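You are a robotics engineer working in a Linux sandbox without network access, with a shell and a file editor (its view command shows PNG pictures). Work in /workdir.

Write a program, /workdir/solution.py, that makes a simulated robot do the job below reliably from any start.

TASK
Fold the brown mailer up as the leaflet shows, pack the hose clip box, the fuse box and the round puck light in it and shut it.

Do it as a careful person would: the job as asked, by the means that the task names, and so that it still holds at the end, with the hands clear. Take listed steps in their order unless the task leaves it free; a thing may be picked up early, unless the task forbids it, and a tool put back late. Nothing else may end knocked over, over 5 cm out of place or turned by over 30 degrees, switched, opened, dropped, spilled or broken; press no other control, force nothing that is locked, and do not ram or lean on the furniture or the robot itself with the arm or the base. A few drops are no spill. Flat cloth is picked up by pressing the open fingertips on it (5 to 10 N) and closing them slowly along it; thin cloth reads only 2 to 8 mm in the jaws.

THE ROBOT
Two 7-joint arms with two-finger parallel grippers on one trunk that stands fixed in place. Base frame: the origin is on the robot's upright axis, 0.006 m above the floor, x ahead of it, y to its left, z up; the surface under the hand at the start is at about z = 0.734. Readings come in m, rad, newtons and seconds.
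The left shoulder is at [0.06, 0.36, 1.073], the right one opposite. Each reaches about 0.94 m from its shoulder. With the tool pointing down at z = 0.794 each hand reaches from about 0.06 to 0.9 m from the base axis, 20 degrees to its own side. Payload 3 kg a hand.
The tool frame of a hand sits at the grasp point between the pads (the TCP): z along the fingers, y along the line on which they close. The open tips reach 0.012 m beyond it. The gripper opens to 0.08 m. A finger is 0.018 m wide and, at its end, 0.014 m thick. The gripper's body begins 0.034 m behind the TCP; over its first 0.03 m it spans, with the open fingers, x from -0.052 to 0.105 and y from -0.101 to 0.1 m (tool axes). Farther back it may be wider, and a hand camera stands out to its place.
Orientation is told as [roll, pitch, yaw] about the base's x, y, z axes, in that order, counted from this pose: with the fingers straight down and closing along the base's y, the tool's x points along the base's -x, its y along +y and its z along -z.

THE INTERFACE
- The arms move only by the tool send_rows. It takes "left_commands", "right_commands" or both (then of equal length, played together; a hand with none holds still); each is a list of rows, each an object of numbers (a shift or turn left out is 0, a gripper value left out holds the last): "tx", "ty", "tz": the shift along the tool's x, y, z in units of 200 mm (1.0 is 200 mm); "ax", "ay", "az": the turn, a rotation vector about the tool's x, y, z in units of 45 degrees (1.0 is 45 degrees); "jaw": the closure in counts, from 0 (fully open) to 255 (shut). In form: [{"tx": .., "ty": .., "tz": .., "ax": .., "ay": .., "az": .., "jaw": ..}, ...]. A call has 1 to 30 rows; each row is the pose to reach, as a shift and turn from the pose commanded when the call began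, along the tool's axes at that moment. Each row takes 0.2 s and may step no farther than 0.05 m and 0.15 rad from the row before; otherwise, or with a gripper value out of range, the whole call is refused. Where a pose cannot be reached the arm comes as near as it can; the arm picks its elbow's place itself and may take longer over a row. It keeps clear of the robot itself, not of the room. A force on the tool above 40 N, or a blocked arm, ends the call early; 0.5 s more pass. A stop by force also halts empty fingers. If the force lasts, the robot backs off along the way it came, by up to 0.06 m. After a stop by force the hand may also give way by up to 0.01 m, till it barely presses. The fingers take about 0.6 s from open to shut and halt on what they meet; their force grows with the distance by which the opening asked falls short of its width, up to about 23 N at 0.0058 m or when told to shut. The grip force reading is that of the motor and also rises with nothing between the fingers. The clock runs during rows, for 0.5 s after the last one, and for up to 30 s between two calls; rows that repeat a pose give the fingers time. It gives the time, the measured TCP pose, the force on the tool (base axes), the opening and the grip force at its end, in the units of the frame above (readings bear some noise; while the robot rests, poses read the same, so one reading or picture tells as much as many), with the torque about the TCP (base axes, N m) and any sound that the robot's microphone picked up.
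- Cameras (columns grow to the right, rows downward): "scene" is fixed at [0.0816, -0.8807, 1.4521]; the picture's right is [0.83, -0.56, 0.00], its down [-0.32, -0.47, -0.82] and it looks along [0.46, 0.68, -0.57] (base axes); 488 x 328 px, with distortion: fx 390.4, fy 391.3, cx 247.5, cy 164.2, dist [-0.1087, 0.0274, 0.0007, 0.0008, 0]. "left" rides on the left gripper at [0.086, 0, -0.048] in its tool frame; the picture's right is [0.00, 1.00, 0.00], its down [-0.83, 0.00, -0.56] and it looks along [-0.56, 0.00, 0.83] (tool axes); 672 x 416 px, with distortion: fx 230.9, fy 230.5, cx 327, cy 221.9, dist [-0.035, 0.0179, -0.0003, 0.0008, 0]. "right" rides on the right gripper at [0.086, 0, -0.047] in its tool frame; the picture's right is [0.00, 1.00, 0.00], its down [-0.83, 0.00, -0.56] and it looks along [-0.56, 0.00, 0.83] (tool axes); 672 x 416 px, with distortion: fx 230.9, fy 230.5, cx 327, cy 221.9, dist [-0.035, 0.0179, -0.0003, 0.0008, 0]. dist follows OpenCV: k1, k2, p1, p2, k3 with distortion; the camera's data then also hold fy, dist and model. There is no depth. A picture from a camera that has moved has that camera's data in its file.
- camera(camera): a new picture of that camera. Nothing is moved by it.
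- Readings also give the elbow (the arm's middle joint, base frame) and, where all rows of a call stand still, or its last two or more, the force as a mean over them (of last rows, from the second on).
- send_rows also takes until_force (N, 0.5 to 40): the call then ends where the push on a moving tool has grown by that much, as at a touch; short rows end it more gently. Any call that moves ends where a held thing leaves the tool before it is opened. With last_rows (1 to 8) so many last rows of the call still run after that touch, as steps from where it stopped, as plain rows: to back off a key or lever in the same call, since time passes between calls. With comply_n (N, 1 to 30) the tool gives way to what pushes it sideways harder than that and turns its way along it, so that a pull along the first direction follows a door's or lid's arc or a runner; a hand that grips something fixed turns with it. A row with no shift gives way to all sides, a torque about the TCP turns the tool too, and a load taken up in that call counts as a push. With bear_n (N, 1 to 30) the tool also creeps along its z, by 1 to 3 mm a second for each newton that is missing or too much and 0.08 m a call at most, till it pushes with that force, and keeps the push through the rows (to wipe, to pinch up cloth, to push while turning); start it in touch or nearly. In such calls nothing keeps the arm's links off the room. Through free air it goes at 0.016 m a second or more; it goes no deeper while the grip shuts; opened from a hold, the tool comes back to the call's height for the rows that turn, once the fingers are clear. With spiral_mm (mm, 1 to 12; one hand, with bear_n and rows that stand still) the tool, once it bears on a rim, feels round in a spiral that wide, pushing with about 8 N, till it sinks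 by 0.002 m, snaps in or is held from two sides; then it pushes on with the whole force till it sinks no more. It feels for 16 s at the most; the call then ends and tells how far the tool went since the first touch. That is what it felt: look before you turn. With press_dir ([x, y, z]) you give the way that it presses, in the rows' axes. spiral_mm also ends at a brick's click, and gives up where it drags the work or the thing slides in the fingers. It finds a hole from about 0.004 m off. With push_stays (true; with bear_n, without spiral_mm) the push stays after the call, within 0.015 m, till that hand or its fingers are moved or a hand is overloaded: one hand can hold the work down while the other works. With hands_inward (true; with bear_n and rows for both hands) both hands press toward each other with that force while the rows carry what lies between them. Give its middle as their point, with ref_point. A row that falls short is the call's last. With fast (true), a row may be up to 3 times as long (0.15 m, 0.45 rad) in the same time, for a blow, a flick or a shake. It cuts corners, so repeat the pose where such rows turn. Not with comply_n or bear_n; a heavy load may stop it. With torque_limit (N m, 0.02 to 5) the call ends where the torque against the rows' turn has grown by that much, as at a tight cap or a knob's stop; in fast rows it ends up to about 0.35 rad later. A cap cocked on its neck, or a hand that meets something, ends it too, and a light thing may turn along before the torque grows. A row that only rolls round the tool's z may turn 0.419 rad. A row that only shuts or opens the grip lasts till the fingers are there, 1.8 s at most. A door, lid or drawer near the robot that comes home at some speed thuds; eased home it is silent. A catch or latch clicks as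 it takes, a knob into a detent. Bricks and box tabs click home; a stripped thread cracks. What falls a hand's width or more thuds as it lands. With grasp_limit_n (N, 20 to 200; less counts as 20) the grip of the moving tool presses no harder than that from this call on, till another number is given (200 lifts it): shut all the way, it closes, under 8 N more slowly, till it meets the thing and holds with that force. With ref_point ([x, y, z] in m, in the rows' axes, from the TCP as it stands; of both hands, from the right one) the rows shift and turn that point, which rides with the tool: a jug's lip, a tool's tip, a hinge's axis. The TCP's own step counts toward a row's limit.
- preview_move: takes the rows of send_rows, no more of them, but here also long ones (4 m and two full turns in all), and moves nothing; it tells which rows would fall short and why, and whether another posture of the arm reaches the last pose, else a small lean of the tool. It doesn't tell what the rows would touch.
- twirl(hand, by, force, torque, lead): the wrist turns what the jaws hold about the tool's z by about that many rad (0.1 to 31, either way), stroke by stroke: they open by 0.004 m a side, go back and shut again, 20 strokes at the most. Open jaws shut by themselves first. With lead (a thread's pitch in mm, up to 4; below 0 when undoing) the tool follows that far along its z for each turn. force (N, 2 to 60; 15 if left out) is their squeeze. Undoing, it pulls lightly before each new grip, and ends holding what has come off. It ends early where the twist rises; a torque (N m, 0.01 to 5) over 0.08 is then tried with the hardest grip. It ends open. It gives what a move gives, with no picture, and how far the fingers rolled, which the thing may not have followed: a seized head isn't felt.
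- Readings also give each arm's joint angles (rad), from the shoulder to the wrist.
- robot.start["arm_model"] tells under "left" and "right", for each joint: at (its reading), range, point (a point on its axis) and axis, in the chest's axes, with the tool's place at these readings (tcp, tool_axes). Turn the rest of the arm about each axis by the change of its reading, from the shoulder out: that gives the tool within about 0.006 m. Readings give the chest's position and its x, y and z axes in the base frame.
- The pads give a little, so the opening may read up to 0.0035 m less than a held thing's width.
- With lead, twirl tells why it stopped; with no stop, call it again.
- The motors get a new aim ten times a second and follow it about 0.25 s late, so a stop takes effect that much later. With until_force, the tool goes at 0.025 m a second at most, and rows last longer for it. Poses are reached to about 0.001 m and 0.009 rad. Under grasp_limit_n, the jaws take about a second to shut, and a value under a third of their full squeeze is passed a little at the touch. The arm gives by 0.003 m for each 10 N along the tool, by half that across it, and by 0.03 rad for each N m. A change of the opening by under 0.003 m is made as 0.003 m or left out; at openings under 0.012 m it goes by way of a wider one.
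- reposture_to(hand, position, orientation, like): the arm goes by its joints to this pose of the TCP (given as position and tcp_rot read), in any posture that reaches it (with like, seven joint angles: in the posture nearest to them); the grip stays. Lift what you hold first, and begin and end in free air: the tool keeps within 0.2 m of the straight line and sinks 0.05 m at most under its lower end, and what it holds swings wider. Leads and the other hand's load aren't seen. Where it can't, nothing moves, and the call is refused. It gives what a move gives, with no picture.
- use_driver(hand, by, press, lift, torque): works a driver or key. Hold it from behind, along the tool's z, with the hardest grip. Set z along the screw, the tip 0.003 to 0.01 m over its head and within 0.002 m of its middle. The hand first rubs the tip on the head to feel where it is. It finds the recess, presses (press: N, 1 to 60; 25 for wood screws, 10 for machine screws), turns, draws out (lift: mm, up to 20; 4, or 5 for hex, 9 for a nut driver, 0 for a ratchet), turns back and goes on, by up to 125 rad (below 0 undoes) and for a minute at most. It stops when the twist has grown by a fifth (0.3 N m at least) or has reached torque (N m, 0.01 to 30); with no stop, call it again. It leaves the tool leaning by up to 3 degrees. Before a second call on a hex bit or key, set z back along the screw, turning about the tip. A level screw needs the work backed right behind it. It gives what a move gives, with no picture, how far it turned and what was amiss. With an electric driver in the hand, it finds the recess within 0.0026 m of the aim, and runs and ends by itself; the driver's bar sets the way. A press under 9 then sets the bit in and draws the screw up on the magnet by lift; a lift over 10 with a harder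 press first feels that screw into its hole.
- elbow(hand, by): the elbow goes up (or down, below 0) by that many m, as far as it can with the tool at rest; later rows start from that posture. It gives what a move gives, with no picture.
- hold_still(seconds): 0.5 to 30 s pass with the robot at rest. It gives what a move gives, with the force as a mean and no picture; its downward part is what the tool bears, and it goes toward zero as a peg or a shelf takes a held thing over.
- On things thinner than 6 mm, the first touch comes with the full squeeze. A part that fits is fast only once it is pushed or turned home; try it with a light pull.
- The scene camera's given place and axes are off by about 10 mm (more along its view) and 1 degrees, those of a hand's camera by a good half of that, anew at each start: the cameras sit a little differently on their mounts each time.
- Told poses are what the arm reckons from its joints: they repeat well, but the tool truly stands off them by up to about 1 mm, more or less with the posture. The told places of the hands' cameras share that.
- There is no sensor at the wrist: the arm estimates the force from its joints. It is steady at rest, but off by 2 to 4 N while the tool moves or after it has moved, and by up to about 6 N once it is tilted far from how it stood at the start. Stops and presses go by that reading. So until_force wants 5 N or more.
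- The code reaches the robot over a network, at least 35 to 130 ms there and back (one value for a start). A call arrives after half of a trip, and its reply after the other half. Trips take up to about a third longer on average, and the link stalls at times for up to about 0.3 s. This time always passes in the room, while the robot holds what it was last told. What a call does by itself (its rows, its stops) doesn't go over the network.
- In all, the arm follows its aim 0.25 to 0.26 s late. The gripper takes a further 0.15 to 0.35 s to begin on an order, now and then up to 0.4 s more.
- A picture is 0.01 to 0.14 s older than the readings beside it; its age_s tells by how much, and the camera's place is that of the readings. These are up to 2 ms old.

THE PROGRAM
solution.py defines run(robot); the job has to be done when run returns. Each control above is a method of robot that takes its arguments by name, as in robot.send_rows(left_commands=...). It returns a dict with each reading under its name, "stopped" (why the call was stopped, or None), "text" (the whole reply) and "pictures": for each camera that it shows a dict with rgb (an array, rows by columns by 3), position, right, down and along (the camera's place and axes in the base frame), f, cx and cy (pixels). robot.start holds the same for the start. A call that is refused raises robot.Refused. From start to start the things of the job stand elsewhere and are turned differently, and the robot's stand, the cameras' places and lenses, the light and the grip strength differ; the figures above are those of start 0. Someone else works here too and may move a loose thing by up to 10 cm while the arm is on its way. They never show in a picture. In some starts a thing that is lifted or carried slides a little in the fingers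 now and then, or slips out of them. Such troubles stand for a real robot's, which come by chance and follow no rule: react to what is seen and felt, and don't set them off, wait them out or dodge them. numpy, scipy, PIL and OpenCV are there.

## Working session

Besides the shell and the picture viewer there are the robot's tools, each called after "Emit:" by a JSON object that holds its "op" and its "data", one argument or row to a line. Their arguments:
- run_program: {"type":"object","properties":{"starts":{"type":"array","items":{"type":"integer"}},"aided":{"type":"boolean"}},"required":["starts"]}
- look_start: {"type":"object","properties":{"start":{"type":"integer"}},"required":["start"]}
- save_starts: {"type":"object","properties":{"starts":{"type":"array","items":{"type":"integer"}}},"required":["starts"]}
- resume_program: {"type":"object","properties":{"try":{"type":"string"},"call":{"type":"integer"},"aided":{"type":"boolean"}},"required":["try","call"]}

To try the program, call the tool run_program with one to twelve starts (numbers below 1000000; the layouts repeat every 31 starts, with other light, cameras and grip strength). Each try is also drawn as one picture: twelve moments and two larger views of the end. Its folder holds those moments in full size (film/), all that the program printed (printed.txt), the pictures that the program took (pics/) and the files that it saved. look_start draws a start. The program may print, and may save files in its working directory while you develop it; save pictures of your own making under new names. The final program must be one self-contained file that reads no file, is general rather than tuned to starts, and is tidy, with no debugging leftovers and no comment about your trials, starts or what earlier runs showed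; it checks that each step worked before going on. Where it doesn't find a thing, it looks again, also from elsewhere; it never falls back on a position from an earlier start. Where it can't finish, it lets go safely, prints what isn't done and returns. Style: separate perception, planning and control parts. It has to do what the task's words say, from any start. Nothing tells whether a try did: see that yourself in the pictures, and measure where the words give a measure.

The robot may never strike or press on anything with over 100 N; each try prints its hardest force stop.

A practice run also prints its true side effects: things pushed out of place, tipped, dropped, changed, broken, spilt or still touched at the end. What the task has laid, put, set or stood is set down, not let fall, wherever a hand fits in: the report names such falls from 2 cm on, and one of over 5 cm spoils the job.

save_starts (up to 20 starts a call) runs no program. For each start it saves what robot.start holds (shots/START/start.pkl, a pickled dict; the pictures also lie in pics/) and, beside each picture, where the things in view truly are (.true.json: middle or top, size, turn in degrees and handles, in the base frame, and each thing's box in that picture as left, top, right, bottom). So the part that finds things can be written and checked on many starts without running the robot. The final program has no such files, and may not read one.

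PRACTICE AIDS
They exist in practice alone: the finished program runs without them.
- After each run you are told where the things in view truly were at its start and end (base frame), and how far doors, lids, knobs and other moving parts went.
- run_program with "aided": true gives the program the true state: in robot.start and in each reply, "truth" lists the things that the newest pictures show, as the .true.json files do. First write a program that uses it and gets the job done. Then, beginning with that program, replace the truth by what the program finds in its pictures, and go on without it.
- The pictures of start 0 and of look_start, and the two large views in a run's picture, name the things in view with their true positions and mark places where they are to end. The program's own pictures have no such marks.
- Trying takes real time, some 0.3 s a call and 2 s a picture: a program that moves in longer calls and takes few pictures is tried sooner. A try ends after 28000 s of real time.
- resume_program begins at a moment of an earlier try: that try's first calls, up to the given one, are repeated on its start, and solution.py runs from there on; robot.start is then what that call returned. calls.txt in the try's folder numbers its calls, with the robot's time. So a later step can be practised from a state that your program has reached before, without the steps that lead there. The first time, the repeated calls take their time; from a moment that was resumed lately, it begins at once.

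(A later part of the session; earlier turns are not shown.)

```bash
cd /workdir && cat src/e_job.py
```

```text
# ======================================================================================================
# The job: each step is looked at, done, and looked at again
# ======================================================================================================

TRIES = 4
# creases: the angles that the step aims at; done: whether what was last seen and heard is good enough.
Step = namedtuple("Step", "name site act creases done")


def attempt(name, act):
    """Act; tell whether it went as planned."""
    try:
        act()
    except Setback as setback:
        print(f"While trying to {name}: {setback}")
        return False
    return True


class Job:
    def __init__(self, robot):
        self.link, self.scene = Link(robot), Scene()
        self.views = []  # the latest look from above

    def steps(self):
        steps = [
            Step("raise the front wall", FRONT_SITE, self.raise_front_wall, {"front wall": 85},
                 lambda: self.bent("front wall", 72)),
            Step("ease the tuck's crease", BACK_SITE, self.ease_tuck, {"tuck": 20}, lambda: self.bent("tuck", 13)),
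            Step("raise the back wall", BACK_SITE, self.raise_back_wall, {"back wall": 86, "lid": 0, "tuck": 21},
                 lambda: self.bent("back wall", 62)),
        ]
        for side, back in ((LEFT, 66), (RIGHT, 88)):
            ears = {f"{side} back ear": 88, f"{side} front ear": 88}
            walls = {f"{side} outer wall": 90, f"{side} wall top": 89, f"{side} inner wall": 91}
            steps += [
                Step(f"fold in the {side} ears", SIDE_SITE[side], partial(self.fold_ears, side), {**ears, "back wall": back},
                     lambda ears=ears: all(self.bent(ear, 50) for ear in ears)),
                Step("set the back wall upright", SIDE_SITE[side], partial(self.nudge_back_wall, side), {"back wall": 86},
                     lambda: self.bent("back wall", 80)),
                Step(f"roll in the {side} wall", SIDE_SITE[side], partial(self.roll_side, side, walls), walls,
                     lambda side=side: side in self.scene.latched and self.bent(f"{side} outer wall", 82)),
            ]
        steps += [Step(f"pack the {thing.name}", BOX_SITE, partial(self.pack, thing), {}, partial(self.is_packed, thing))
                  for thing in THINGS]
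        steps += [Step(f"fold the {side} wing", BOX_SITE, partial(self.fold_wing, side), {f"{side} wing": 92, "tuck": 14},
                       partial(self.bent, f"{side} wing", 84)) for side in HANDS]
        return steps + [
            Step("fold the tuck", SHUT_SITE, self.fold_tuck, {"tuck": 52}, lambda: self.bent("tuck", 40)),
            Step("shut the lid", SHUT_SITE, self.shut_lid, {"lid": 90, "tuck": 90}, lambda: self.bent("lid", 86)),
        ]

    def bent(self, crease, least):
        return self.scene.mailer[crease] >= least

    def perform(self, step):
        for _ in range(TRIES):
            if step.done():
                return
            self.bring_to(step.site)
            self.look(step.creases, likely=attempt(step.name, step.act))
        if not step.done():
            raise Setback(f"could not {step.name}")

    # ---- Hands ----

    def hands(self, worker=LEFT):
        """The working hand and its helper, in the mailer's frame."""
        frame = Frame.of(self.scene.mailer)
        return [Hand(self.link, side, frame, mirrored=worker == RIGHT) for side in (worker, OTHER[worker])]

    def table_hand(self, side):
        """A hand in the base frame, with heights counted from the table."""
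        return Hand(self.link, side, Frame(z=self.scene.mailer["z"] if self.scene.mailer else TABLE_HEIGHT))

    def move_pair(self, x, y, apart_by, yaw, lean):
        """Both hands at cruising height, on either side of a point and turned alike."""
        x, y = np.clip(x, 440, 660), np.clip(y, -100, 100)
        self.link.play({side: self.table_hand(side).cruise_path(Pose((x, y + s * apart_by / 2), attitude(s * yaw, lean), OPEN))
                        for side, s in SIGN.items()}, rest=2)
        for side in HANDS:
            self.link.settle(side)

    def standby_pose(self, side):
        s = SIGN[side]
        extra = np.clip(s * self.scene.mailer["y"], 0, 200) if self.scene.mailer else 0
        return Pose((520, s * (310 + extra), CRUISE), attitude(-50 * s, -10), OPEN)

    def stand_by(self):
        """Both hands from over the mailer to their own sides, with the elbows out."""
        self.link.play({side: [self.table_hand(side).to_base(self.standby_pose(side))] for side in HANDS})
        for side in HANDS:
            self.link.swing_elbow(side)

    def withdraw(self):
        """Let go and take the hands up and aside, the higher one first."""
        for hand in 3 * sorted(map(self.table_hand, HANDS), key=lambda hand: -hand.pose.place[2]):
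            try:
                if hand.pose.place[2] < CRUISE - 30:
                    if 1.5 < hand.pose.gap < 20:
                        hand.set_gap(45)
                    hand.rise(12, 6)
                    clear = Pose((*hand.aim.place[:2], max(150, hand.aim.place[2])))
                    hand.travel(clear, hand.from_base(hand.overhead(hand.aim._replace(gap=None))), step=30)
                    hand.approach(self.standby_pose(hand.side))
            except Setback as setback:
                print(f"While withdrawing: {setback}")

    # ---- Looking ----

    def view(self, side):
        return self.link.view(side, self.scene.mounts[side])

    def view_pair(self, *pose):
        self.move_pair(*pose)
        return [self.view(side) for side in HANDS]

    def survey(self):
        """Find the blank, feel the table's height, and work out how the cameras sit and where there is room."""
        self.link.play({side: [Pose(vec(*self.link.aim[side].place[:2], TABLE_HEIGHT + CRUISE))] for side in HANDS})
        for x in (500, 560, 450, 500):
            views = self.view_pair(x, 0, 560, 0, 15) + self.view_pair(x, 0, 560, 0, -20)
            if not self.scene.find_blank(views):
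                continue
            hub = spread_over([place_of(self.scene.mailer)], [HUB])[0, 0]
            self.stand_by()
            hand = self.table_hand(LEFT if hub[1] > 0 else RIGHT)
            hand.approach(Pose((*hub, 35), attitude(-45 * SIGN[hand.side]), 0))
            self.scene.mailer["z"] += hand.feel_level(40) - CARD
            self.withdraw()
            for pose in ((440, -160, 0), (400, -90, 0), (300, 0, -25)):
                views += self.view_pair(min(hub[0], 560), hub[1], *pose)
            if self.scene.calibrate(views, self.scene.mailer, 0.1):
                self.scene.table, self.views = Table(views, self.scene.mailer), views[-2:]
                return
        raise Setback("could not find the flat mailer")

    def look(self, hoped=None, likely=False):
        """Take the hands off and find the mailer from above."""
        self.withdraw()
        x, y, _ = place_of(self.scene.mailer)
        # An ear that still sticks out shows against the table only from behind and above its own side.
        side_views = self.view_pair(x + 130, y, 380, -90, 0) if any("ear" in crease for crease in hoped or ()) else []
        x = min(560, x + (-50 if self.bent("back wall", 45) else 50))
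        for pose in ((x, y, 300, 0, -25), (x, y, 440, -70, 0), (500, 0, 560, 0, -20)):
            self.views = self.view_pair(*pose)
            if self.scene.locate_mailer(self.views + side_views, hoped, likely):
                return
        raise Setback("lost sight of the mailer")

    def confirm(self, side):
        """See with a hand that stands by that the mailer still lies where it was."""
        known = self.scene.mailer
        found = self.scene.locate_mailer([self.view(side)])
        seen, self.scene.mailer = self.scene.mailer, known
        if found and apart(known, seen) > 8:
            raise Setback("the mailer has moved")

    def things_on_table(self):
        seen = {thing: self.scene.locate_thing(thing, self.views) for thing in THINGS}
        return {thing: state for thing, state in seen.items() if state and not self.in_box(state)}

    def in_box(self, state):
        u, v, _ = Frame.of(self.scene.mailer).inward(Frame.of(state).origin)
        return abs(u) < 55 and abs(v) < 90

    def is_packed(self, thing):
        state = self.scene.locate_thing(thing, self.views, CARD)
        return bool(state) and self.in_box(state)

    def search(self, thing):
        state = self.scene.locate_thing(thing, self.views)
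        for pose in ((480, 0, 800, 0, -25), (560, 0, 700, 0, 0), (560, 0, 400, -90, 0)):
            state = state or self.scene.locate_thing(thing, self.view_pair(*pose))
        if not state:
            raise Setback(f"the {thing.name} is not to be seen")
        return state

    # ---- Holding and moving the mailer ----

    def pin(self, helper, pose):
        """Press the flat card on the table."""
        helper.approach(pose._replace(place=vec(*pose.place) + (0, 0, 30)))
        helper.creep(pose)
        helper.feel_level()
        helper.bear_down(20)
        self.confirm(OTHER[helper.side])

    def grip_card(self, helper, above, path):
        helper.approach(*above)
        helper.creep(*path)
        helper.set_gap(0, grasp_limit_n=200)
        if not 1.5 < helper.pose.gap < 6:
            raise Setback("the grip missed the card")
        self.confirm(OTHER[helper.side])

    def grip_front_wall(self, helper, v=78, lean=-20):
        """The hand leans along the wall, because pads set square to the card's edge can snag on it."""
        bend = min(self.scene.mailer["front wall"], 90)
        above = FrontWall.grip(bend, v, lean, 42)
        self.grip_card(helper, [Pose((-90, v - lean, 135), above.axes, 50), above], [FrontWall.grip(bend, v, lean)])
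        helper.follow([FrontWall.grip(90, v, lean)], 2)

    def bring_to(self, site):
        """Slide the mailer to where the step can be done, after setting aside what lies in the way."""
        table = self.scene.table
        for _ in range(14):
            mailer = self.scene.mailer
            present = place_of(mailer)
            goal = site.choose(table, present)
            route = present[None] if goal is present else plan_slide(table, mailer, goal)
            zone = zone_of(mailer, route, site)
            clearance = Table.distances(~zone)
            in_the_way = [thing for thing, state in self.things_on_table().items()
                          if Table.read(clearance, rim(thing.solids(state)[0], 10)).min() < 12]
            self.stand_by()
            try:
                if in_the_way:
                    self.set_aside(in_the_way[0], zone, SITES[SITES.index(site):])
                elif goal is present:
                    return
                elif self.bent("front wall", 60):
                    self.slide_by_wall(route)
                else:
                    self.slide_flat(route)
            except Setback as setback:
                print(f"While making room: {setback}")
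            self.look()
        raise Setback("the mailer did not get to its place")

    def slide_flat(self, route):
        """Steer the blank by its edges, with the fingertips just clear of the table."""
        hands, paths = list(map(self.table_hand, HANDS)), notch_paths(route)
        for hand in hands:
            start = paths[hand.side][0]
            hand.approach(start._replace(place=start.place + (0, 0, 30)))
            hand.creep(Pose(start.place + (0, 0, 4)))
            if Table.read(self.scene.table.inside, start.place[None]) > 20:
                hand.find_table()
            hand.follow([start], 1)
        if self.link.play({hand.side: list(map(hand.to_base, paths[hand.side])) for hand in hands}, 10, until_force=9):
            raise Setback("the blank caught on something")

    def slide_by_wall(self, route):
        turning = abs(route[-1, 2] - route[0, 2]) > 30 or route[0, 2] > 45
        side = LEFT if turning or route[:, 1].mean() > 0 else RIGHT
        hand = self.hands(side)[0]
        self.grip_front_wall(hand, 25, 12)
        grip = hand.aim._replace(gap=None)
        path = [Hand(self.link, side, Frame(*place, self.scene.mailer["z"]), side == RIGHT).to_base(grip) for place in route]
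        if self.link.play({side: path}, 10):
            raise Setback("the mailer slipped from the fingers")
        hand.frame = Frame(*route[-1], self.scene.mailer["z"])
        hand.set_gap(45)
        hand.travel(Pose(hand.aim.place + (0, 0, 50)), Pose(hand.aim.place + (-30, 0, 80)), step=20)

    # ---- Folding the box ----

    def raise_front_wall(self):
        worker, helper = self.hands(LEFT if self.scene.mailer["y"] < 25 else RIGHT)
        self.pin(helper, FrontWall.HOLD)
        worker.approach(Pose((-150, 170, 260), attitude(-45), OPEN), FrontWall.at(0, 77, rise=110), FrontWall.at(0, 77, rise=30))
        worker.creep(FrontWall.at(0, 77, rise=5))
        worker.find_table()
        if not self.bent("front wall", 15):
            worker.follow([FrontWall.at(0, 61.5)], 1.2)
            worker.follow(FrontWall.lift() + [FrontWall.at(40, 80)], 4)
        worker.follow([FrontWall.at(8, 80, 92), FrontWall.at(0, 70, 92, 2)], 30)
        worker.follow(FrontWall.overfold(), 10)
        self.link.wait(6)
        worker.follow(FrontWall.leave(), 15)

    def ease_tuck(self):
        worker, helper = self.hands()
        self.pin(helper, BackWall.HOLD_LID)
        worker.travel(Pose((250, 240, 150), attitude(-90), 0), BackWall.at((328, 80), 150), BackWall.tuck_edge(0, 71, 30))
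        worker.creep(BackWall.tuck_edge(0, 71, 5))
        worker.find_table()
        worker.follow([BackWall.tuck_edge(0, 57)], 1.5)
        worker.follow([BackWall.tuck_edge(a, 57) for a in range(3, 52, 3)] + [BackWall.tuck_edge(40, 80)], 4)
        worker.travel(Pose((300, 200, 150)), Pose((200, 260, 200)))

    def raise_back_wall(self):
        worker, helper = self.hands()
        self.pin(helper, BackWall.HOLD_SIDE)
        worker.travel(Pose((250, 240, 280), attitude(-90), 0), BackWall.at((326, 100), 100), BackWall.at((326, 30)))
        worker.creep(BackWall.at((324, 1.5)))
        worker.follow(BackWall.take_up(), 3)
        worker.follow(BackWall.raise_up(), 12)
        worker.follow([BackWall.over(135, 235, gap) for gap in range(10, 81, 10)], 3)
        worker.follow(BackWall.slide_down(), 8)
        worker.follow([BackWall.over(a, 54) for a in (140, 144, 149)], 3)
        self.link.wait(6)
        worker.follow([Pose((120, 20, 70)), Pose((200, 20, 150))], 15)

    def nudge_back_wall(self, side):
        worker, helper = self.hands(side)
        self.grip_front_wall(self.hands(helper.side)[0])
        helper.bear_down(15)
        behind = BackWall.nudge(self.scene.mailer["back wall"] - 10)
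        worker.approach(behind)
        worker.follow([BackWall.nudge(80, 0.6), BackWall.nudge(93, 1), BackWall.nudge(70)], 12)
        worker.travel(Pose((190, 40, 300)))

    def fold_ears(self, side):
        worker, helper = self.hands(side)
        self.grip_front_wall(self.hands(helper.side)[0])
        helper.bear_down(15)
        if not self.bent(f"{side} back ear", 50):
            # Until one side is latched, the push on the ear tips the back wall outward.
            back = self.scene.mailer["back wall"]
            tipped = [88] * 3 if self.scene.latched else [back - 2, min(back, 76), min(back, 66)]
            start = back_ear(-19, tipped[0])
            worker.approach(start._replace(place=start.place + (-40, 90, 90)), Pose(start.place + (0, 50, 0)))
            worker.creep(start)
            worker.follow([back_ear(a, np.interp(a, [0, 90, 150], tipped)) for a in range(-10, 151, 10)], 12)
            self.link.wait(5)
            worker.follow([back_ear(a, tipped[-1]) for a in (130, 110, 90, 80)], 15)
            worker.rise(40)
            worker.travel(Pose((-20, 130, 110), attitude(), 0))
        else:
            worker.approach(Pose((-60, 170, 110), attitude(), 0))
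        if not self.bent(f"{side} front ear", 50):
            start = front_ear(-25)
            worker.travel(Pose(start.place + (0, 0, 40)))
            worker.creep(start)
            worker.follow([front_ear(a) for a in (*range(-20, 91, 10), *range(92, 153, 10))], 12)
            self.link.wait(5)
            worker.follow([front_ear(a) for a in (140, 120, 100, 92, 90, 75)], 15)

    def roll_side(self, side, walls):
        worker, helper = self.hands(side)
        self.grip_front_wall(self.hands(helper.side)[0])
        helper.bear_down(15)
        worker.approach(SideWall.at((259, 30)))
        worker.creep(SideWall.at((259, 5)))
        worker.find_table()
        if not self.bent(f"{side} inner wall", 12):
            worker.follow([SideWall.edge(0, 67)], 1.5)
            worker.follow([SideWall.edge(a, 67 + a / 25) for a in range(3, 49, 3)], 4)
            worker.follow([SideWall.at(point) for point in ((240, 42), (254, 25), (254, 1))], 12)
        worker.follow([SideWall.edge(a, 69, -8) for a in range(8, 71, 6)], 8)
        worker.follow([SideWall.face(0, 8, a, along) for a, along in ((70, 60), (80, 58), (92, 57), (96, 52))], 6)
        worker.follow(SideWall.roll(), 12)
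        worker.creep(*SideWall.turn_down(), force=18)
        worker.follow([SideWall.astride(gap, z=43) for gap in (26, 20, 14)], 40, rest=3)
        if self.latch(worker):
            self.scene.latched.add(side)
            self.scene.mailer.update(walls, **dict.fromkeys(("front wall", "back wall", f"{side} front ear", f"{side} back ear"), 89.5))
        worker.set_gap(44)
        worker.rise(70)
        worker.travel(Pose((-30, 220, 170)))

    def latch(self, worker):
        """Square the wall's top under the palm, squeeze the tabs over their slots and press till they click."""
        before = self.link.clicks
        for _ in range(5):
            worker.follow([SideWall.astride(38, 99)], 40, rest=3)
            worker.bear(28, 25)
            worker.rise(13)
            if self.link.clicks >= before + 2:
                return True
            worker.follow([SideWall.astride(gap) for gap in (26, 18, 12, 0)], 40, rest=3)
            worker.set_gap(9.6, 5)
            worker.bear(22, 12)
            worker.set_gap(34)
            worker.bear(26, 12)
            worker.rise(16)
            if self.link.clicks >= before + 2:
                return True
        return False

    # ---- Packing ----

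    def pick(self, thing, state):
        """Take a thing off the table; gives the hand, a little above where the thing lay."""
        hand = self.table_hand(LEFT if state["y"] > self.scene.mailer["y"] else RIGHT)
        neighbours = [place_of(seen)[:2] for other, seen in self.things_on_table().items() if other != thing]
        yaw = grip_yaw(headroom(self.scene.table, self.scene.mailer), thing, state, neighbours, hand.side)
        hover = Pose((state["x"], state["y"], 120), attitude(yaw), OPEN)
        hand.approach(hover)
        state = self.scene.locate_thing(thing, [self.view(hand.side)])
        if not state or np.linalg.norm(place_of(state)[:2] - hover.place[:2]) > 15:
            raise Setback(f"the {thing.name} is no longer where it was")
        axes = attitude(yaw if thing.round else yaw + wrap(state["yaw"] - yaw, 180)) @ CARRY
        hand.travel(Pose((state["x"], state["y"], 45), axes, thing.width + 24))
        hand.creep(Pose((state["x"], state["y"], TIP + GRIP_HEIGHT)), force=7)
        hand.set_gap(0, 1, grasp_limit_n=20)
        if not self.holds(hand, thing):
            hand.set_gap(OPEN)
            raise Setback(f"the grip missed the {thing.name}")
        return hand

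    @staticmethod
    def holds(hand, thing):
        return -8 < hand.pose.gap - thing.width < 3

    def carry(self, hand, thing, path, step=20, **options):
        ended = hand.follow(path, step, **options)
        if ended == "lost" or not self.holds(hand, thing):
            raise Setback(f"the {thing.name} slipped from the fingers")
        return ended

    def set_aside(self, thing, zone, sites):
        """Move a thing out of the zone, and clear of where the later steps will be done."""
        table, mailer, things = self.scene.table, self.scene.mailer, self.things_on_table()
        for site in sites:
            zone = zone | zone_of(mailer, site.choose(table)[None], site)
        hand = self.pick(thing, things.pop(thing))
        start = hand.aim.place
        spot = parking_place(table, zone, start[:2], [place_of(state)[:2] for state in things.values()], hand.side)
        via = detour(headroom(table, mailer), start[:2], spot)
        self.carry(hand, thing, [Pose((*point, start[2] + 23)) for point in (start[:2], via, spot)])
        self.carry(hand, thing, [Pose((*spot, start[2] + 0.5))], 4, until_force=7)
        hand.set_gap(thing.width + 24)

    def pack(self, thing):
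        state = self.search(thing)
        self.stand_by()
        picker = self.pick(thing, state)
        origin, frame = picker.aim._replace(gap=None), Frame.of(self.scene.mailer)
        hand, slot = Hand(self.link, picker.side, frame), slot_pose(thing)
        gate = Pose((-40, 250 * SIGN[hand.side], 105), attitude() @ CARRY)
        via = detour(headroom(self.scene.table, self.scene.mailer), origin.place[:2], hand.to_base(gate).place[:2])
        way = [Pose((*origin.place[:2], 50), origin.axes), Pose((*via, 70))]
        try:
            self.carry(picker, thing, way)
            self.carry(hand, thing, [gate], rest=1)
            self.confirm(OTHER[hand.side])
            seat = None if thing.round else seat_in_hand(thing, self.view(hand.side), self.link.pose(hand.side))
            if seat and (abs(seat["shift"] - 2) > 9 or seat["drop"] > 7 or abs(seat["tilt"]) > 12):
                raise Setback(f"the {thing.name} has slid in the fingers")
        except Setback:
            if self.holds(picker, thing):
                self.carry(picker, thing, way[::-1])
                self.carry(picker, thing, [origin], 4, until_force=7)
                picker.set_gap(OPEN)
            raise
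        above = vec(slot.place[0] - 8, 0.9 * slot.place[1], 110)
        self.carry(hand, thing, [Pose(above, slot.axes)])
        self.link.settle(hand.side)
        hand.follow([slot], 5, until_force=8)
        hand.follow([Pose(hand.aim.place - (0, 2 * np.sign(SLOTS[thing][1]), 0), gap=thing.width + 7)], 5, rest=3)
        hand.travel(Pose(above + (-5, 0, 20), attitude() @ CARRY), step=15)
        hand.travel(Pose(above + (-40, 0, 60)))

    # ---- Shutting ----

    def fold_wing(self, side):
        worker, helper = self.hands(side)
        axes = attitude(-90, 0, -28)
        self.grip_card(self.hands(helper.side)[0], [Pose((40, 200, 280), axes, 60), Pose((55, 130, 250))],
                       [Pose((55, 73, 226)), Pose((68, 73, 226), gap=30)])
        helper.bear_down(11)
        start = wing(-19)
        worker.approach(start._replace(place=start.place + (-20, 90, 60)), Pose(start.place + (0, 50, 20)))
        worker.creep(start)
        worker.follow([wing(a) for a in (*range(-10, 91, 10), *np.linspace(100, 162, 7))], 12)
        self.link.wait(5)
        worker.follow([wing(a) for a in (140, 120, 100, 90, 80)], 15)
        worker.travel(Pose(wing(80).place + (-45, 0, 20)), Pose((-40, 250, 240)))

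    def fold_tuck(self):
        worker = self.hands()[1]
        now = self.scene.mailer["tuck"]
        worker.approach(Lid.palm(now, 25))
        worker.follow([Lid.palm(now, 3)] + [Lid.palm(a) for a in np.arange(now + 4, 41, 4)], 4)
        worker.follow([Lid.palm(a) for a in range(45, 106, 10)], 10)
        worker.follow([Lid.palm(a) for a in range(95, 44, -10)] + [Lid.palm(50, 60)], 15)

    def shut_lid(self):
        helper, worker = self.hands()
        helper.approach(Lid.backstop(245, 115))
        worker.approach(Lid.front_tip(0, 50, rise=20))
        swing = [(0, 50), (2, 65), (5, 80), (10, 90), (16, 95), (22, 95), (28, 90), (34, 85),
                 (40, 82, -3, 72), (45, 78, 4, 66), (50, 75, 12, 60)]
        worker.follow([Lid.front_tip(*stage) for stage in swing], 8)
        helper.travel(Lid.backstop(110), Lid.backstop(85), step=20)
        helper.follow([Lid.backstop(65.8)], 3)
        worker.follow([Lid.front_tip(50, tuck, 14, gap) for tuck, gap in ((85, 56), (95, 52), (105, 48), (113, 44))], 4, rest=2)
        worker.follow([Lid.both_tips(lid, tuck) for lid, tuck in ((55, 113), (60, 113), (65, 113), (71, 110))], 5)
        worker.follow([Lid.rear_tip(71, lean, gap) for lean, gap in ((24, 48), (16, 54), (8, 58))], 3, rest=2)
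        helper.travel(Lid.backstop(200, 100))
        worker.follow([Lid.rear_tip(80, 3), Lid.rear_tip(88, -3), Lid.rear_tip(91, -3)], 3, until_force=15)
        worker.bear(12)
        self.link.wait(6)
        worker.rise(40)


def run(robot):
    job = Job(robot)
    steps = job.steps()
    try:
        job.survey()
        while steps:
            job.perform(steps[0])
            steps.pop(0)
        print("The mailer is folded, packed and shut.")
    except Setback as setback:
        print(f"Stopped: {setback}. Not done: {', '.join(step.name for step in steps)}.")
    job.withdraw()
```

```bash
cd /workdir && cat src/c_planning.py
```

```text
# ======================================================================================================
# Planning: where to work, and the hands' paths (in the mailer's frame, for its left side)
# ======================================================================================================

CRUISE = 340  # a height that clears the raised lid and the leaflet
CRUISE_REACH = 715  # how far from its shoulder a hand gets at that height
UPRIGHT_REACH = 760  # and how far on the table, before it has to lean
SHOULDER = {hand: vec(60, 360 * sign) for hand, sign in SIGN.items()}


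def short(value, wanted):
    return np.maximum(wanted - value, 0)


def rim(points, spacing=30):
    """Points all round the convex hull of these, as seen from above."""
    ring = cv2.convexHull(np.float32(np.asarray(points)[:, :2]))[:, 0]
    sides = [np.linspace(a, b, int(np.linalg.norm(b - a) / spacing) + 1, endpoint=False)
             for a, b in zip(ring, np.roll(ring, -1, axis=0))]
    return np.pad(np.vstack(sides), ((0, 0), (0, 1)))


def spread_over(places, points):
    """The points of the mailer's frame in the base frame, for each place (x, y, yaw) of the mailer."""
    points, (x, y, yaw) = np.asarray(points, float), np.asarray(places, float).T[:, :, None]
    c, s = np.cos(np.radians(yaw)), np.sin(np.radians(yaw))
    return np.stack([x + c * points[:, 0] - s * points[:, 1], y + s * points[:, 0] + c * points[:, 1]], -1)


def place_of(state):
    return vec(state["x"], state["y"], wrap(state["yaw"]))


def card_plan(state):
    """The outlines of the mailer's panels in its own frame."""
    return [rim(solid) for solid in mailer_solids({**state, "x": 0, "y": 0, "yaw": 0})]


class Site(namedtuple("Site", "home leeway wrists rests hands tips")):
    """What a step asks of the mailer's place: the best one (x, y, yaw) and how far off it may be, where the
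    wrists have to reach, what must lie on the table, and the room for the hands and for their tips."""

    def cost(self, table, places):
        cost = 10 * (((places - self.home) / self.leeway) ** 2).sum(1)
        for hand, *spot in self.wrists:
            reach = np.linalg.norm(spread_over(places, [spot])[:, 0] - SHOULDER[hand], axis=1)
            cost += 3 * (short(reach, 335) + short(795, reach))
        cost += 3 * short(Table.read(table.inside, spread_over(places, self.rests)).min(1), 12)
        return cost + 5 * short(Table.read(table.room, spread_over(places, rim(self.hands))).min(1), 20)

    def choose(self, table, present=None):
        """The place to work at: the present one if it is about as good as the best."""
        offsets = list(itertools.product(range(-100, 101, 10), range(-140, 281, 20), range(-20, 21, 5)))
        places = self.home + np.array(offsets, float)
        costs = self.cost(table, places)
        if present is not None and self.cost(table, present[None])[0] < costs.min() + 15:
            return present
        return places[costs.argmin()]

    def mirrored(self):
        def flip(points):
            return [(u, -v) for u, v in points]
        wrists = [(OTHER[hand], u, -v) for hand, u, v in self.wrists]
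        return Site(self.home, self.leeway, wrists, flip(self.rests), flip(self.hands), flip(self.tips))


FRONT_SITE = Site((470, 20, 0), (60, 50, 6), [], [(-150, -30), (-150, 30), (30, -125), (30, 125)],
                  [(-60, 250), (60, 250), (230, 152), (319, 88), (319, -88), (230, -152), (60, -250), (-60, -250)],
                  rectangle(-260, 0, -105, 105))
BACK_SITE = Site((450, 40, 0), (40, 70, 8), [(LEFT, 315, 20), (RIGHT, 0, -250)], [(-63, -224), (-30, 100)],
                 [(-100, -340), (20, -340), (105, -250), (300, -100), (450, -30), (450, 90), (60, 250)],
                 rectangle(300, 365, 0, 70))
LEFT_SITE = Site((540, 0, 0), (40, 70, 6), [(LEFT, -31, 301), (RIGHT, -65, -130)], [(-64, -100), (-45, 275)],
                 [(-60, -250), (60, -250), (170, -150), (290, 40), (170, 350), (0, 405), (-60, 405)],
                 rectangle(-45, 90, 100, 350))
SIDE_SITE = {LEFT: LEFT_SITE, RIGHT: LEFT_SITE.mirrored()}
BOX_SITE = Site((540, 0, 0), (40, 70, 6), [(LEFT, 70, 0), (RIGHT, 70, 0)], rectangle(-64, 64, -103, 103),
                [(-60, -370), (30, -370), (150, -260), (150, 260), (30, 370), (-60, 370)], rectangle(-64, 64, -103, 103))
SHUT_SITE = Site((510, -10, 90), (40, 60, 6), [(LEFT, 300, 0), (RIGHT, 110, 0)], rectangle(-85, 85, -103, 103),
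                 [(-190, -70), (-190, 110), (340, 105), (340, -105), (-64, -105)], rectangle(-85, 260, -103, 103))
SITES = (FRONT_SITE, BACK_SITE, *SIDE_SITE.values(), BOX_SITE, SHUT_SITE)
HUB = (20, 0)  # round this point of the blank, card reaches at least 135 mm in all directions


def plan_slide(table, state, goal):
    """Places (x, y, yaw) by which the mailer gets to the goal, on the table and clear of the leaflet."""
    start, card = place_of(state), np.vstack(card_plan(state))
    least = min(25, Table.read(table.room, spread_over([start, goal], card)).min() - 2)
    best = (np.inf, None)
    for total in {wrap(goal[2] - start[2] + bias) - bias for bias in (-40, 40)}:
        end = vec(goal[0], goal[1], start[2] + total)
        for dx, dy, part in itertools.product(range(-80, 121, 40), range(-80, 201, 40), (0, 0.5, 1)):
            via = vec(*((start + end)[:2] / 2 + (dx, dy)), start[2] + part * total)
            lengths = [np.linalg.norm((via - other) * (1, 1, 2.3)) for other in (start, end)]
            route = np.vstack([np.linspace(start, via, int(lengths[0] / 15) + 1, endpoint=False),
                               np.linspace(via, end, int(lengths[1] / 15) + 2)])
            swept = spread_over(route, card)
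            lacking = (short(Table.read(table.room, swept).min(), least) + short(swept[..., 0].min(), 200) / 3
                       + short(Table.read(table.inside, spread_over(route, [HUB])).min(), 100) / 3)
            best = min(best, (sum(lengths) + 20 * lacking, route), key=lambda option: option[0])
    return best[1]


def notch_paths(route):
    """Paths for the shut fingers in two opposite notches of the flat blank, as far as the hands can follow it."""
    def track(hand, corner):
        yaw, poses = -60 * SIGN[hand], []
        for place in route:
            c, s = abs(heading(place[2] - yaw))
            notch = SIGN[hand] * corner * (68 + 9 * c + FINGER * s, 163 + 9 * s + FINGER * c)
            point = spread_over([place], [notch])[0, 0]
            out = point - SHOULDER[hand]
            axes = attitude(yaw, *out * max(0, 1 - UPRIGHT_REACH / np.linalg.norm(out)) / 3.5)
            poses.append(put((0, 0, TIP), (*point, CARD / 2 + abs(axes[2, :2]) @ (9, FINGER)), axes, 0))
        return poses

    options = []
    for corner in itertools.product((1, -1), repeat=2):
        paths = {hand: track(hand, vec(*corner)) for hand in HANDS}
        spans = vec(*(left.place[1] - right.place[1] for left, right in zip(*paths.values())))
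        reach = np.array([[np.linalg.norm(pose.place[:2] - SHOULDER[hand]) for pose in paths[hand]] for hand in HANDS])
        count = np.cumprod((spans > 70) & (reach.max(0) < 835)).sum()
        merit = (count > 3 and reach[:, 0].max() < UPRIGHT_REACH + 15, count, spans[:count].sum())
        options.append((merit, {hand: path[:count] for hand, path in paths.items()}))
    return max(options, key=lambda option: option[0])[1]


def zone_of(state, route, site):
    """The cells that the card and the steering fingers sweep along the route, and the fingertips at its end."""
    notches = [rectangle(-100, 100, -195, 195)] if len(route) > 1 and state["front wall"] < 60 else []
    shapes = [shape for part in card_plan(state) + notches for shape in spread_over(route, part)]
    return Table.paint([*shapes, *spread_over(route[-1:], site.tips)]) > 0


def parking_place(table, zone, spot, neighbours, hand):
    """The nearest free place on the table, outside the zone."""
    grid = Table.GRID[..., :2]
    reach = np.linalg.norm(grid - SHOULDER[hand], axis=-1)
    lacking = (2 * short(Table.distances(~zone), 70) + 3 * short(table.inside, 65) + short(table.room, 115)
               + short(reach, 350) + short(730, reach)
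               + sum(short(np.linalg.norm(grid - other, axis=-1), 115) for other in neighbours))
    return grid.reshape(-1, 2)[(np.linalg.norm(grid - spot, axis=-1) + 20 * lacking).argmin()]


def headroom(table, mailer):
    """A map of the distance from all that stands up: the leaflet and the raised panels."""
    raised = [solid for solid in mailer_solids(mailer) if solid[:, 2].max() > mailer["z"] + 40]
    return np.minimum(table.room, Table.distances(Table.paint(raised) == 0) - 10)


def grip_yaw(room, thing, state, neighbours, hand):
    """The hand's yaw for taking a thing across its width, with the most room for body and fingers."""
    easy = -20 * SIGN[hand]

    def cost(yaw):
        place = [(state["x"], state["y"], yaw)]
        body, fingers = spread_over(place, rim(HAND_PLAN)), spread_over(place, [(0, -45), (0, 45)])
        lacking = short(Table.read(room, body).min(), 5)
        lacking += sum(short(np.linalg.norm(fingers - other, axis=-1).min(), 58) for other in neighbours)
        return 10 * lacking + abs(yaw - easy)

    yaws = range(-240, 241, 20) if thing.round else [wrap(state["yaw"], 180) + extra for extra in (-180, 0, 180)]
    return min((yaw for yaw in yaws if -190 < yaw * SIGN[hand] < 65), key=cost)


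def detour(room, start, end):
    """A point by which the hand gets from start to end with room to turn."""
    def cost(via):
        line = np.vstack([np.linspace(start, via, 10), np.linspace(via, end, 10)])
        return short(Table.read(room, line), 120).sum() + np.linalg.norm(via - (start + end) / 2) / 2
    return min(((start + end) / 2 + offset for offset in itertools.product((0, -40, -80), range(-80, 81, 40))), key=cost)


def spine(back, lid, tuck, along):
    """(u, z) of the outer face, this far along back wall, lid and tuck when their creases are so bent."""
    point, angle = vec(64, CARD / 2), 0
    for length, bend in ((68, back), (124.7, lid), (np.inf, tuck)):
        angle += bend
        point = point + min(along, length) * heading(angle)
        along -= length
        if along <= 0:
            break
    return point + CARD / 2 * heading(angle - 90)


def flank(outer, top, inner, along):
    """(v, z) of the inner wall's outer face, this far along it, when the side's creases are so bent."""
    point = vec(103.4, CARD / 2) + 67.9 * heading(outer) + 6.7 * heading(outer + top)
    return point + along * heading(outer + top + inner) + CARD / 2 * heading(outer + top + inner - 90)


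class FrontWall:
    """A fingertip's outer edge, set by angle and radius about the front crease."""

    SPOT = (0, OPEN / 2 + FINGER, TIP)
    HOLD = Pose((32, -68, 21), attitude(180, -20), OPEN)

    @classmethod
    def at(cls, angle, radius, v=-20, rise=0):
        out, up = radius * heading(angle)
        return put(cls.SPOT, (-64 - out, v, up + rise), attitude(-90), OPEN)

    @staticmethod
    def grip(bend, v, lean, short_by=0):
        """The helper's pose with the wall between its pads."""
        tilt = turn(1, bend - 90)
        return put((0, 0, short_by), (-64, v, 0) + tilt @ (-0.5, 0, 54), tilt @ attitude(-90, 0, lean), None)

    @classmethod
    def lift(cls):
        return [cls.at(a, 61.5 + a / 25) for a in range(3, 46, 3)]

    @classmethod
    def overfold(cls):
        """Begins a little further in, because lifting the edge pushes the blank along."""
        rising = [cls.at(a, 67, 92, min(a, 60) / 9 - 17) for a in (15, *range(20, 91, 10))]
        return ([pose._replace(place=pose.place + (3, 0, 0)) for pose in rising]
                + [cls.at(a, 56, 92, 1) for a in np.linspace(100, 149, 6)])

    @classmethod
    def leave(cls):
        return [cls.at(a, 58, 92, 2) for a in range(140, 89, -10)] + [Pose((-150, 92, 72)), Pose((-150, 110, 130))]


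class BackWall:
    """Back wall, lid and tuck are raised as one, by a fingertip behind the slightly bent tuck."""

    SPOT = (0, -FINGER, TIP)
    HOLD_LID = Pose((190, -55, 21), attitude(90, 0, 8), OPEN)
    HOLD_SIDE = Pose((0, -215, 21), attitude(90, 0, 10), OPEN)

    @staticmethod
    def at(point, v=20, lean=8, gap=0):
        return put((0, -FINGER - gap / 2, TIP), (point[0], v, max(point[1], 0)), attitude(-90, lean), gap)

    @classmethod
    def tuck_edge(cls, angle, radius, rise=0):
        return cls.at((256.7, rise) + radius * heading(angle), v=55)

    @classmethod
    def take_up(cls):
        return [cls.at(np.maximum(spine(0, 0, tuck, 255) - (2, 17.5), 1.5)) for tuck in (18, 23, 28, 32)]

    @classmethod
    def raise_up(cls):
        def low(angle):
            flex = min(angle, 22)
            return cls.at(spine(angle, 0.72 * flex, 32 - 0.2 * flex, 255) - (2, 17.5))
        return ([low(a) for a in (1, 2, 3, *range(4, 23, 2), *range(25, 51, 5))]
                + [cls.at(spine(a, 15.8, 24, 235), lean=max(0, 18 - a / 5)) for a in range(55, 101, 5)]
                + [cls.over(a, 235, 0) for a in range(105, 136, 5)])

    @classmethod
    def over(cls, angle, along, gap=OPEN):
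        lid, tuck = 4 + 11 * max(along - 68, 0) / along, 20 + max(along - 193, 0) / 5.25
        return cls.at(spine(angle, lid, tuck, along) + (0, 0.5), lean=0, gap=gap)

    @classmethod
    def slide_down(cls):
        return [cls.over(135, d) for d in (200, 185, 150)] + [cls.over(136, d) for d in (120, 90, 70, 54)]

    @classmethod
    def nudge(cls, angle, load=0):
        return cls.at(spine(angle, 9 * load, 21 + 5 * load, 232), v=50, lean=0)


def fork(bend, back, hinge, table):
    """A flap on the upright back wall or lid, led round between the slightly open fingers."""
    yaw, lean_u, lean_v, radius, height, gap = (np.interp(bend, table[0], row) for row in table[1:])
    (c, s), (across, up) = heading(bend), heading(back)
    depth = radius * s - CARD / 2 * c
    point = (64 + height * across - depth * up, hinge + radius * c + CARD / 2 * s, CARD / 2 + height * up + depth * across)
    return put((-9, gap / 2, TIP), point, attitude(yaw, max(0, lean_u - 0.8 * (88 - back)), lean_v), gap)


def back_ear(bend, back):
    return fork(bend, back, 100, [[-10, 20, 40, 55, 70, 90, 110, 150],
                                  [-96, -85, -70, -50, -28, -5, 0, 0],
                                  [1, 1, 1, 3, 5, 8, 12, 19],
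                                  [-25, -25, -22, -18, -12, -8, -6, -6],
                                  [46, 46, 46, 46, 44, 42, 42, 43],
                                  [21, 21, 27, 33, 41, 46, 47, 47],
                                  [64, 45, 26, 26, 26, 26, 26, 26]])


def wing(bend):
    return fork(bend, 89, 92, [[-10, 20, 40, 55, 70, 90, 110, 135, 162],
                               [-96, -85, -70, -50, -28, -5, 0, 0, 0],
                               [-1, -1, -1, 1, 4, 7, 12, 18, 29],
                               [-28, -28, -26, -22, -15, -8, -6, -6, -6],
                               [48, 48, 48, 48, 48, 48, 48, 48, 49],
                               [144, 144, 148, 152, 154, 154, 152, 148, 144],
                               [40, 32, 24, 24, 24, 24, 24, 24, 24]])


def front_ear(bend):
    """The shut fingers behind the front ear: with one corner up to 90 degrees, then with the other."""
    radius, (c, s) = np.interp(bend, [0, 90, 90.1, 130], [46, 55, 38, 48]), heading(bend)
    point = (-64 + radius * s - CARD / 2 * c, 100 + radius * c + CARD / 2 * s, 42)
    return put((-9 if bend <= 90 else 9, -FINGER, TIP), point, attitude(0, 0, -5), 0)


class SideWall:
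    """The inner wall is bent up first; a fingertip on it then rolls the whole side over the ears."""

    GAP = 66
    SPOT = (0, -GAP / 2 - FINGER, TIP)

    @classmethod
    def at(cls, point, u=-31):
        return put(cls.SPOT, (u, point[0], max(point[1], 0)), attitude(), cls.GAP)

    @classmethod
    def edge(cls, angle, radius, rise=0):
        return cls.at((175, rise) + radius * heading(angle))

    @classmethod
    def face(cls, outer, top, inner, along):
        return cls.at(flank(outer, top, inner, along), u=-12)

    @classmethod
    def roll(cls):
        """Ends by drawing the wall inward, so that it stands upright wherever the fingertip took hold."""
        return ([cls.face(a, 9, max(84, 95 - a / 3), 52) for a in (*range(5, 46, 8), *range(50, 91, 8))]
                + [cls.at((38, 73.5), u=-12)])

    @staticmethod
    def turn_down():
        """The inner finger leads the wall down into the box while the outer one closes in on the outer wall."""
        def pose(gap):
            z, inner = (np.interp(gap, (30, 38, 46, 54, 62, 66), row) for row in ((31, 37, 43.5, 51, 60, 68), (75, 68, 62, 57, 53.5, 52)))
            return Pose((-12, inner + gap / 2, z + TIP), attitude(), gap)
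        return [pose(gap) for gap in range(66, 29, -4)]

    @staticmethod
    def astride(gap, v=None, z=42):
        return Pose((-12, min(100, 105 - gap / 2) if v is None else v, z), attitude(), gap)


class Lid:
    """The hand that bends the tuck and steers it in behind the front wall, and the one that backs the box."""

    CREASE = 192.7  # the tuck's crease, along back wall and lid

    @staticmethod
    def point(lid, tuck, along, rise=0):
        u, z = spine(89.5, lid, tuck, along)
        return vec(u, 0, z + rise)

    @classmethod
    def palm(cls, tuck, rise=0):
        return put((0, -29, -34), cls.point(0, tuck, 255, rise), attitude(-90, max(0, tuck - 85)), OPEN)

    @classmethod
    def front_tip(cls, lid, tuck, lean=-10, gap=OPEN, rise=0):
        outer = FINGER if lid + tuck - lean < 90 else 0
        target = cls.point(lid, tuck, cls.CREASE + 35 + outer, rise)
        return put((0, -gap / 2 - outer, TIP), target, attitude(-90, lean), gap)

    @classmethod
    def both_tips(cls, lid, tuck):
        front, rear = cls.point(lid, tuck, cls.CREASE + 35), cls.point(lid, tuck, cls.CREASE - 38)
        du, _, dz = rear - front
        return put((0, 0, TIP), (front + rear) / 2, attitude(-90, math.degrees(math.atan2(dz, du))), math.hypot(du, dz))

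    @classmethod
    def rear_tip(cls, lid, lean, gap=58):
        return put((0, gap / 2, TIP), cls.point(lid, 0, cls.CREASE - 38), attitude(-90, lean), gap)

    @staticmethod
    def backstop(u, z=45):
        return put((-9, 0, TIP), (u, 0, z), attitude(180, -38), OPEN)


# Each thing's place across the box, and the lean with which the hand's body fits between the side walls.
SLOTS = {HOSE_CLIPS: (-50, -15), PUCK: (49, 15), FUSES: (-3, 0)}


def slot_pose(thing):
    v, lean = SLOTS[thing]
    upright, tilted = abs(heading(lean))
    z = CARD + 1 + GRIP_HEIGHT * upright + thing.width / 2 * tilted if lean else 26.5
    pose = put((0, 0, TIP), (0, v, z), attitude(0, 0, lean), None)
    return pose._replace(axes=pose.axes @ CARRY)
```

```bash
cd /workdir && cat src/d_control.py; cat dev/det.py; cat sum.sh; cat dev/ang.py
```

```text
# ======================================================================================================
# Control: waypoints to rows
# ======================================================================================================

ELBOW_SWING = 0.8  # rad


class Setback(Exception):
    """Something did not go as planned."""


class Link:
    """The robot's interface, in mm and with poses in the base frame."""

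    def __init__(self, robot):
        self.robot, self.reply = robot, robot.start
        self.aim = {side: self.pose(side) for side in HANDS}
        self.clicks = 0

    def pose(self, side):
        axes = Rotation.from_euler("xyz", self.reply[f"{side}_tcp_rot"]).as_matrix() @ FINGERS_DOWN
        return Pose(1000 * vec(*self.reply[f"{side}_position"]), axes, 1000 * self.reply[f"{side}_finger_gap"])

    def take(self, reply):
        self.reply = reply
        self.clicks += str(reply.get("heard", "")).count("click")

    def settle(self, side):
        """Count further moves from where the hand is measured to be."""
        self.aim[side] = self.pose(side)

    def view(self, side, mount):
        return View(side, self.robot.camera(camera=side)["pictures"][side], mount, finger_solids(self.pose(side)))

    def wait(self, seconds):
        self.take(self.robot.hold_still(seconds=seconds))

    def swing_elbow(self, side):
        """Swing the elbow out, which keeps the wrists apart when the hands work side by side."""
        joints = self.reply[f"{side}_joint angles"]
        x, y = self.pose(side).place[:2] - SHOULDER[side]
        swing = -SIGN[side] * math.atan2(y, x) - ELBOW_SWING
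        if abs(joints[0] - swing) < 0.15:
            return
        try:
            self.take(self.robot.reposture_to(
                hand=side, position=list(self.reply[f"{side}_position"]), orientation=list(self.reply[f"{side}_tcp_rot"]),
                like=[swing, float(joints[1]), ELBOW_SWING, *map(float, joints[3:])]))
            self.settle(side)
        except self.robot.Refused:
            pass

    def _steps(self, paths, step):
        """Cut the hands' paths, leg by leg together, into poses a row apart."""
        last, steps = {side: self.aim[side] for side in paths}, {side: [] for side in paths}
        for leg in zip(*paths.values()):
            ends = {side: Pose(last[side].place if end.place is None else end.place,
                               last[side].axes if end.axes is None else end.axes, end.gap) for side, end in zip(paths, leg)}
            turns = {side: Rotation.from_matrix(last[side].axes.T @ ends[side].axes).as_rotvec() for side in paths}
            count = max(max(np.linalg.norm(ends[side].place - last[side].place) / step,
                            np.linalg.norm(turns[side]) / 0.14, 1) for side in paths)
            for side, part in itertools.product(paths, np.linspace(0, 1, math.ceil(count) + 1)[1:]):
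                place = last[side].place + part * (ends[side].place - last[side].place)
                axes = last[side].axes @ Rotation.from_rotvec(part * turns[side]).as_matrix()
                steps[side].append(Pose(place, axes, ends[side].gap))
            last = ends
        return steps

    def _row(self, side, pose):
        start = self.aim[side]
        shift = (pose.place - start.place) @ start.axes / 200
        twist = Rotation.from_matrix(start.axes.T @ pose.axes).as_rotvec() / math.radians(45)
        row = dict(zip(("tx", "ty", "tz", "ax", "ay", "az"), map(float, (*shift, *twist))))
        return row if pose.gap is None else {**row, "jaw": float(np.clip(255 * (1 - pose.gap / OPEN), 0, 255))}

    def play(self, paths, step=40, rest=0, **options):
        """Follow the paths at step mm a row. Gives None, or why it ended early: "touch" or "lost"."""
        steps = {side: poses + poses[-1:] * rest for side, poses in self._steps(paths, step).items()}
        for first in range(0, len(next(iter(steps.values()))), 30):
            batch = {side: poses[first:first + 30] for side, poses in steps.items()}
            rows = {f"{side}_commands": [self._row(side, pose) for pose in poses] for side, poses in batch.items()}
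            try:
                self.take(self.robot.send_rows(**rows, **options))
            except self.robot.Refused as refusal:
                raise Setback(f"a move was refused: {refusal}") from refusal
            stopped = self.reply["stopped"]
            astray = any(np.linalg.norm(self.pose(side).place - poses[-1].place) > 20 for side, poses in batch.items())
            for side, poses in batch.items():
                self.aim[side] = self.pose(side) if stopped or astray else poses[-1]
            if stopped and "held thing" in stopped:
                return "lost"
            if stopped and "as was asked" in stopped:
                return "touch"
            if stopped or astray:
                raise Setback(stopped or "a hand fell short of its aim")
        return None


class Hand:
    """One hand, led in a frame on the table. Mirrored, the right hand follows paths planned for the left."""

    def __init__(self, link, side, frame, mirrored=False):
        self.link, self.side, self.frame = link, side, frame
        self.flip = MIRROR if mirrored else np.eye(3)
        self.level = 0  # by how much the table is felt to lie higher, where the hand works

    def to_base(self, pose):
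        place = None if pose.place is None else self.frame.outward(self.flip @ pose.place + (0, 0, self.level))
        return Pose(place, None if pose.axes is None else self.frame.axes @ self.flip @ pose.axes @ self.flip, pose.gap)

    def from_base(self, pose):
        place = self.flip @ self.frame.inward(pose.place) - (0, 0, self.level)
        return Pose(place, self.flip @ self.frame.axes.T @ pose.axes @ self.flip, pose.gap)

    @property
    def pose(self):
        return self.from_base(self.link.pose(self.side))

    @property
    def aim(self):
        return self.from_base(self.link.aim[self.side])

    def follow(self, path, step, **options):
        return self.link.play({self.side: [self.to_base(pose) for pose in path]}, step, **options)

    def travel(self, *path, step=40):
        """Move through free air."""
        self.follow(path, step, rest=1)
        self.link.settle(self.side)

    def overhead(self, pose):
        """The base-frame pose at cruising height above this one, or as near as the arm reaches."""
        above = self.to_base(pose._replace(place=(*pose.place[:2], CRUISE)))
        out = above.place[:2] - SHOULDER[self.side]
        above.place[:2] -= out * max(0, 1 - CRUISE_REACH / np.linalg.norm(out))
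        return above

    def cruise_path(self, pose):
        """Base-frame waypoints at cruising height to above the pose, turning the way the wrist can."""
        def yaw(axes):
            middle = -82 * SIGN[self.side]
            return middle + wrap(math.degrees(math.atan2(-axes[1, 0], -axes[0, 0])) - middle)
        start, end = self.link.aim[self.side], self.overhead(pose)
        halfway = vec(*(0.7 * start.place + 0.3 * end.place)[:2], end.place[2])
        return [Pose(halfway, attitude((yaw(start.axes) + yaw(end.axes)) / 2), pose.gap), end]

    def approach(self, *path):
        """From cruising height, come down from straight above the first waypoint."""
        self.travel(*map(self.from_base, self.cruise_path(path[0])), *path)

    def rise(self, height, step=15):
        self.follow([Pose(self.aim.place + (0, 0, height))], step)
        self.link.settle(self.side)

    def creep(self, *path, force=10):
        """Move slowly where nothing should be in the way."""
        if self.follow(path, 5, until_force=force) == "touch":
            raise Setback(f"the {self.side} hand met something")

    def set_gap(self, gap, rest=4, **options):
        self.follow([Pose(gap=gap)], 1, rest=rest, **options)

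    def bear(self, force, rest=10, **options):
        self.follow([Pose()], 1, rest=rest, bear_n=force, **options)
        self.link.settle(self.side)

    def bear_down(self, force):
        """Keep pressing straight down while the other hand works."""
        self.bear(force, push_stays=True, press_dir=[float(part) for part in -self.link.aim[self.side].axes[2]])

    def feel_level(self, depth=10):
        """Go down till the fingertips touch, and give the height of their lowest corner."""
        if self.follow([Pose(self.aim.place - (0, 0, depth))], 0.7, until_force=5) != "touch":
            raise Setback(f"the {self.side} hand felt no table")
        place, axes, gap = self.pose
        return place[2] + axes[2, 2] * TIP - abs(axes[2, :2]) @ (9, gap / 2 + FINGER)

    def find_table(self):
        level = self.feel_level()
        if level > 2:
            raise Setback(f"the {self.side} hand touched down above the table")
        self.level += level


exec(open('/workdir/dev/rp.py').read())
# det.py run first last : details from log.pkl in the true mailer frame at first
r=Run(sys.argv[1]); a,b=int(sys.argv[2]),int(sys.argv[3]); F=None; old={}; oldp={}
for e in r.L['log']:
    T={t['name']:t for t in e.get('truth',[])}; m=T.get('brown mailer')
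    if not a<=e['n']<=b or not m: continue
    F=F or Frame(1000*m['centre'][0],1000*m['centre'][1],m['yaw']+90,r.scene(a).mailer['z']); o=f"[{e['n']}]"
    for h in HANDS:
        p=F.inward(1000*vec(*e[h+'_position']))
        if np.linalg.norm(p-oldp.get(h,0))>1: o+=' %s(%.0f %.0f %.0f) F(%.0f %.0f %.0f) g%.0f'%(h[0].upper(),*p,*(vec(*e[h+'_wrist_force'])@F.axes),e[h+'_finger_gap']*1000); oldp[h]=p
    A={''.join(w[0] for w in n[13:].split()):t['now'] for n,t in T.items() if 'now' in t}; ch={k:v for k,v in A.items() if abs(v-old.get(k,0))>1.4}; old.update(ch)
    print(o,'M',np.round(F.inward(1000*vec(*m['centre']))).astype(int),round(wrap(m['yaw']+90-F.yaw)),*[f'{k}={v:.0f}' for k,v in ch.items()],(e['stopped'] or '')[:18],e.get('heard',''))
#!/bin/bash
# sum.sh N : digest of the newest N runs
for d in $(ls -d /workdir/runs/* | sort -V | tail -${1:-12}); do echo "## $(basename $d): $(grep -E '^SURVEY' $d/out.txt | cut -c8-50)"; grep -E "^While|^STOPPED|^FINISHED|Error|FAILED|SHORT|LIMIT|blocked" $d/out.txt | sed -e "s/ (the readings.*//; s/the force on the tool passed its limit at/LIMIT/" | grep -v "^While.*LIMIT" | cut -c1-${2:-170} | head -${3:-8}; tail -1 $d/out.txt | grep -E "^STOPPED|^FINISHED" | cut -c1-8 >/dev/null; done
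import sys,glob,pickle
# ang.py runglob crease... : history of true angles
for d in sorted(glob.glob('/workdir/runs/'+sys.argv[1])):
    L=pickle.load(open(d+'/log.pkl','rb'))['log']
    for c in sys.argv[2:]:
        o=[];last=0
        for r in L:
            for t in r.get('truth',[]):
                if t['name']=='brown mailer '+c and abs(t['now']-last)>1.4: last=t['now']; o.append(f"{r['n']}:{last:.0f}")
        print(d.split('/')[-1],c,*o)
```

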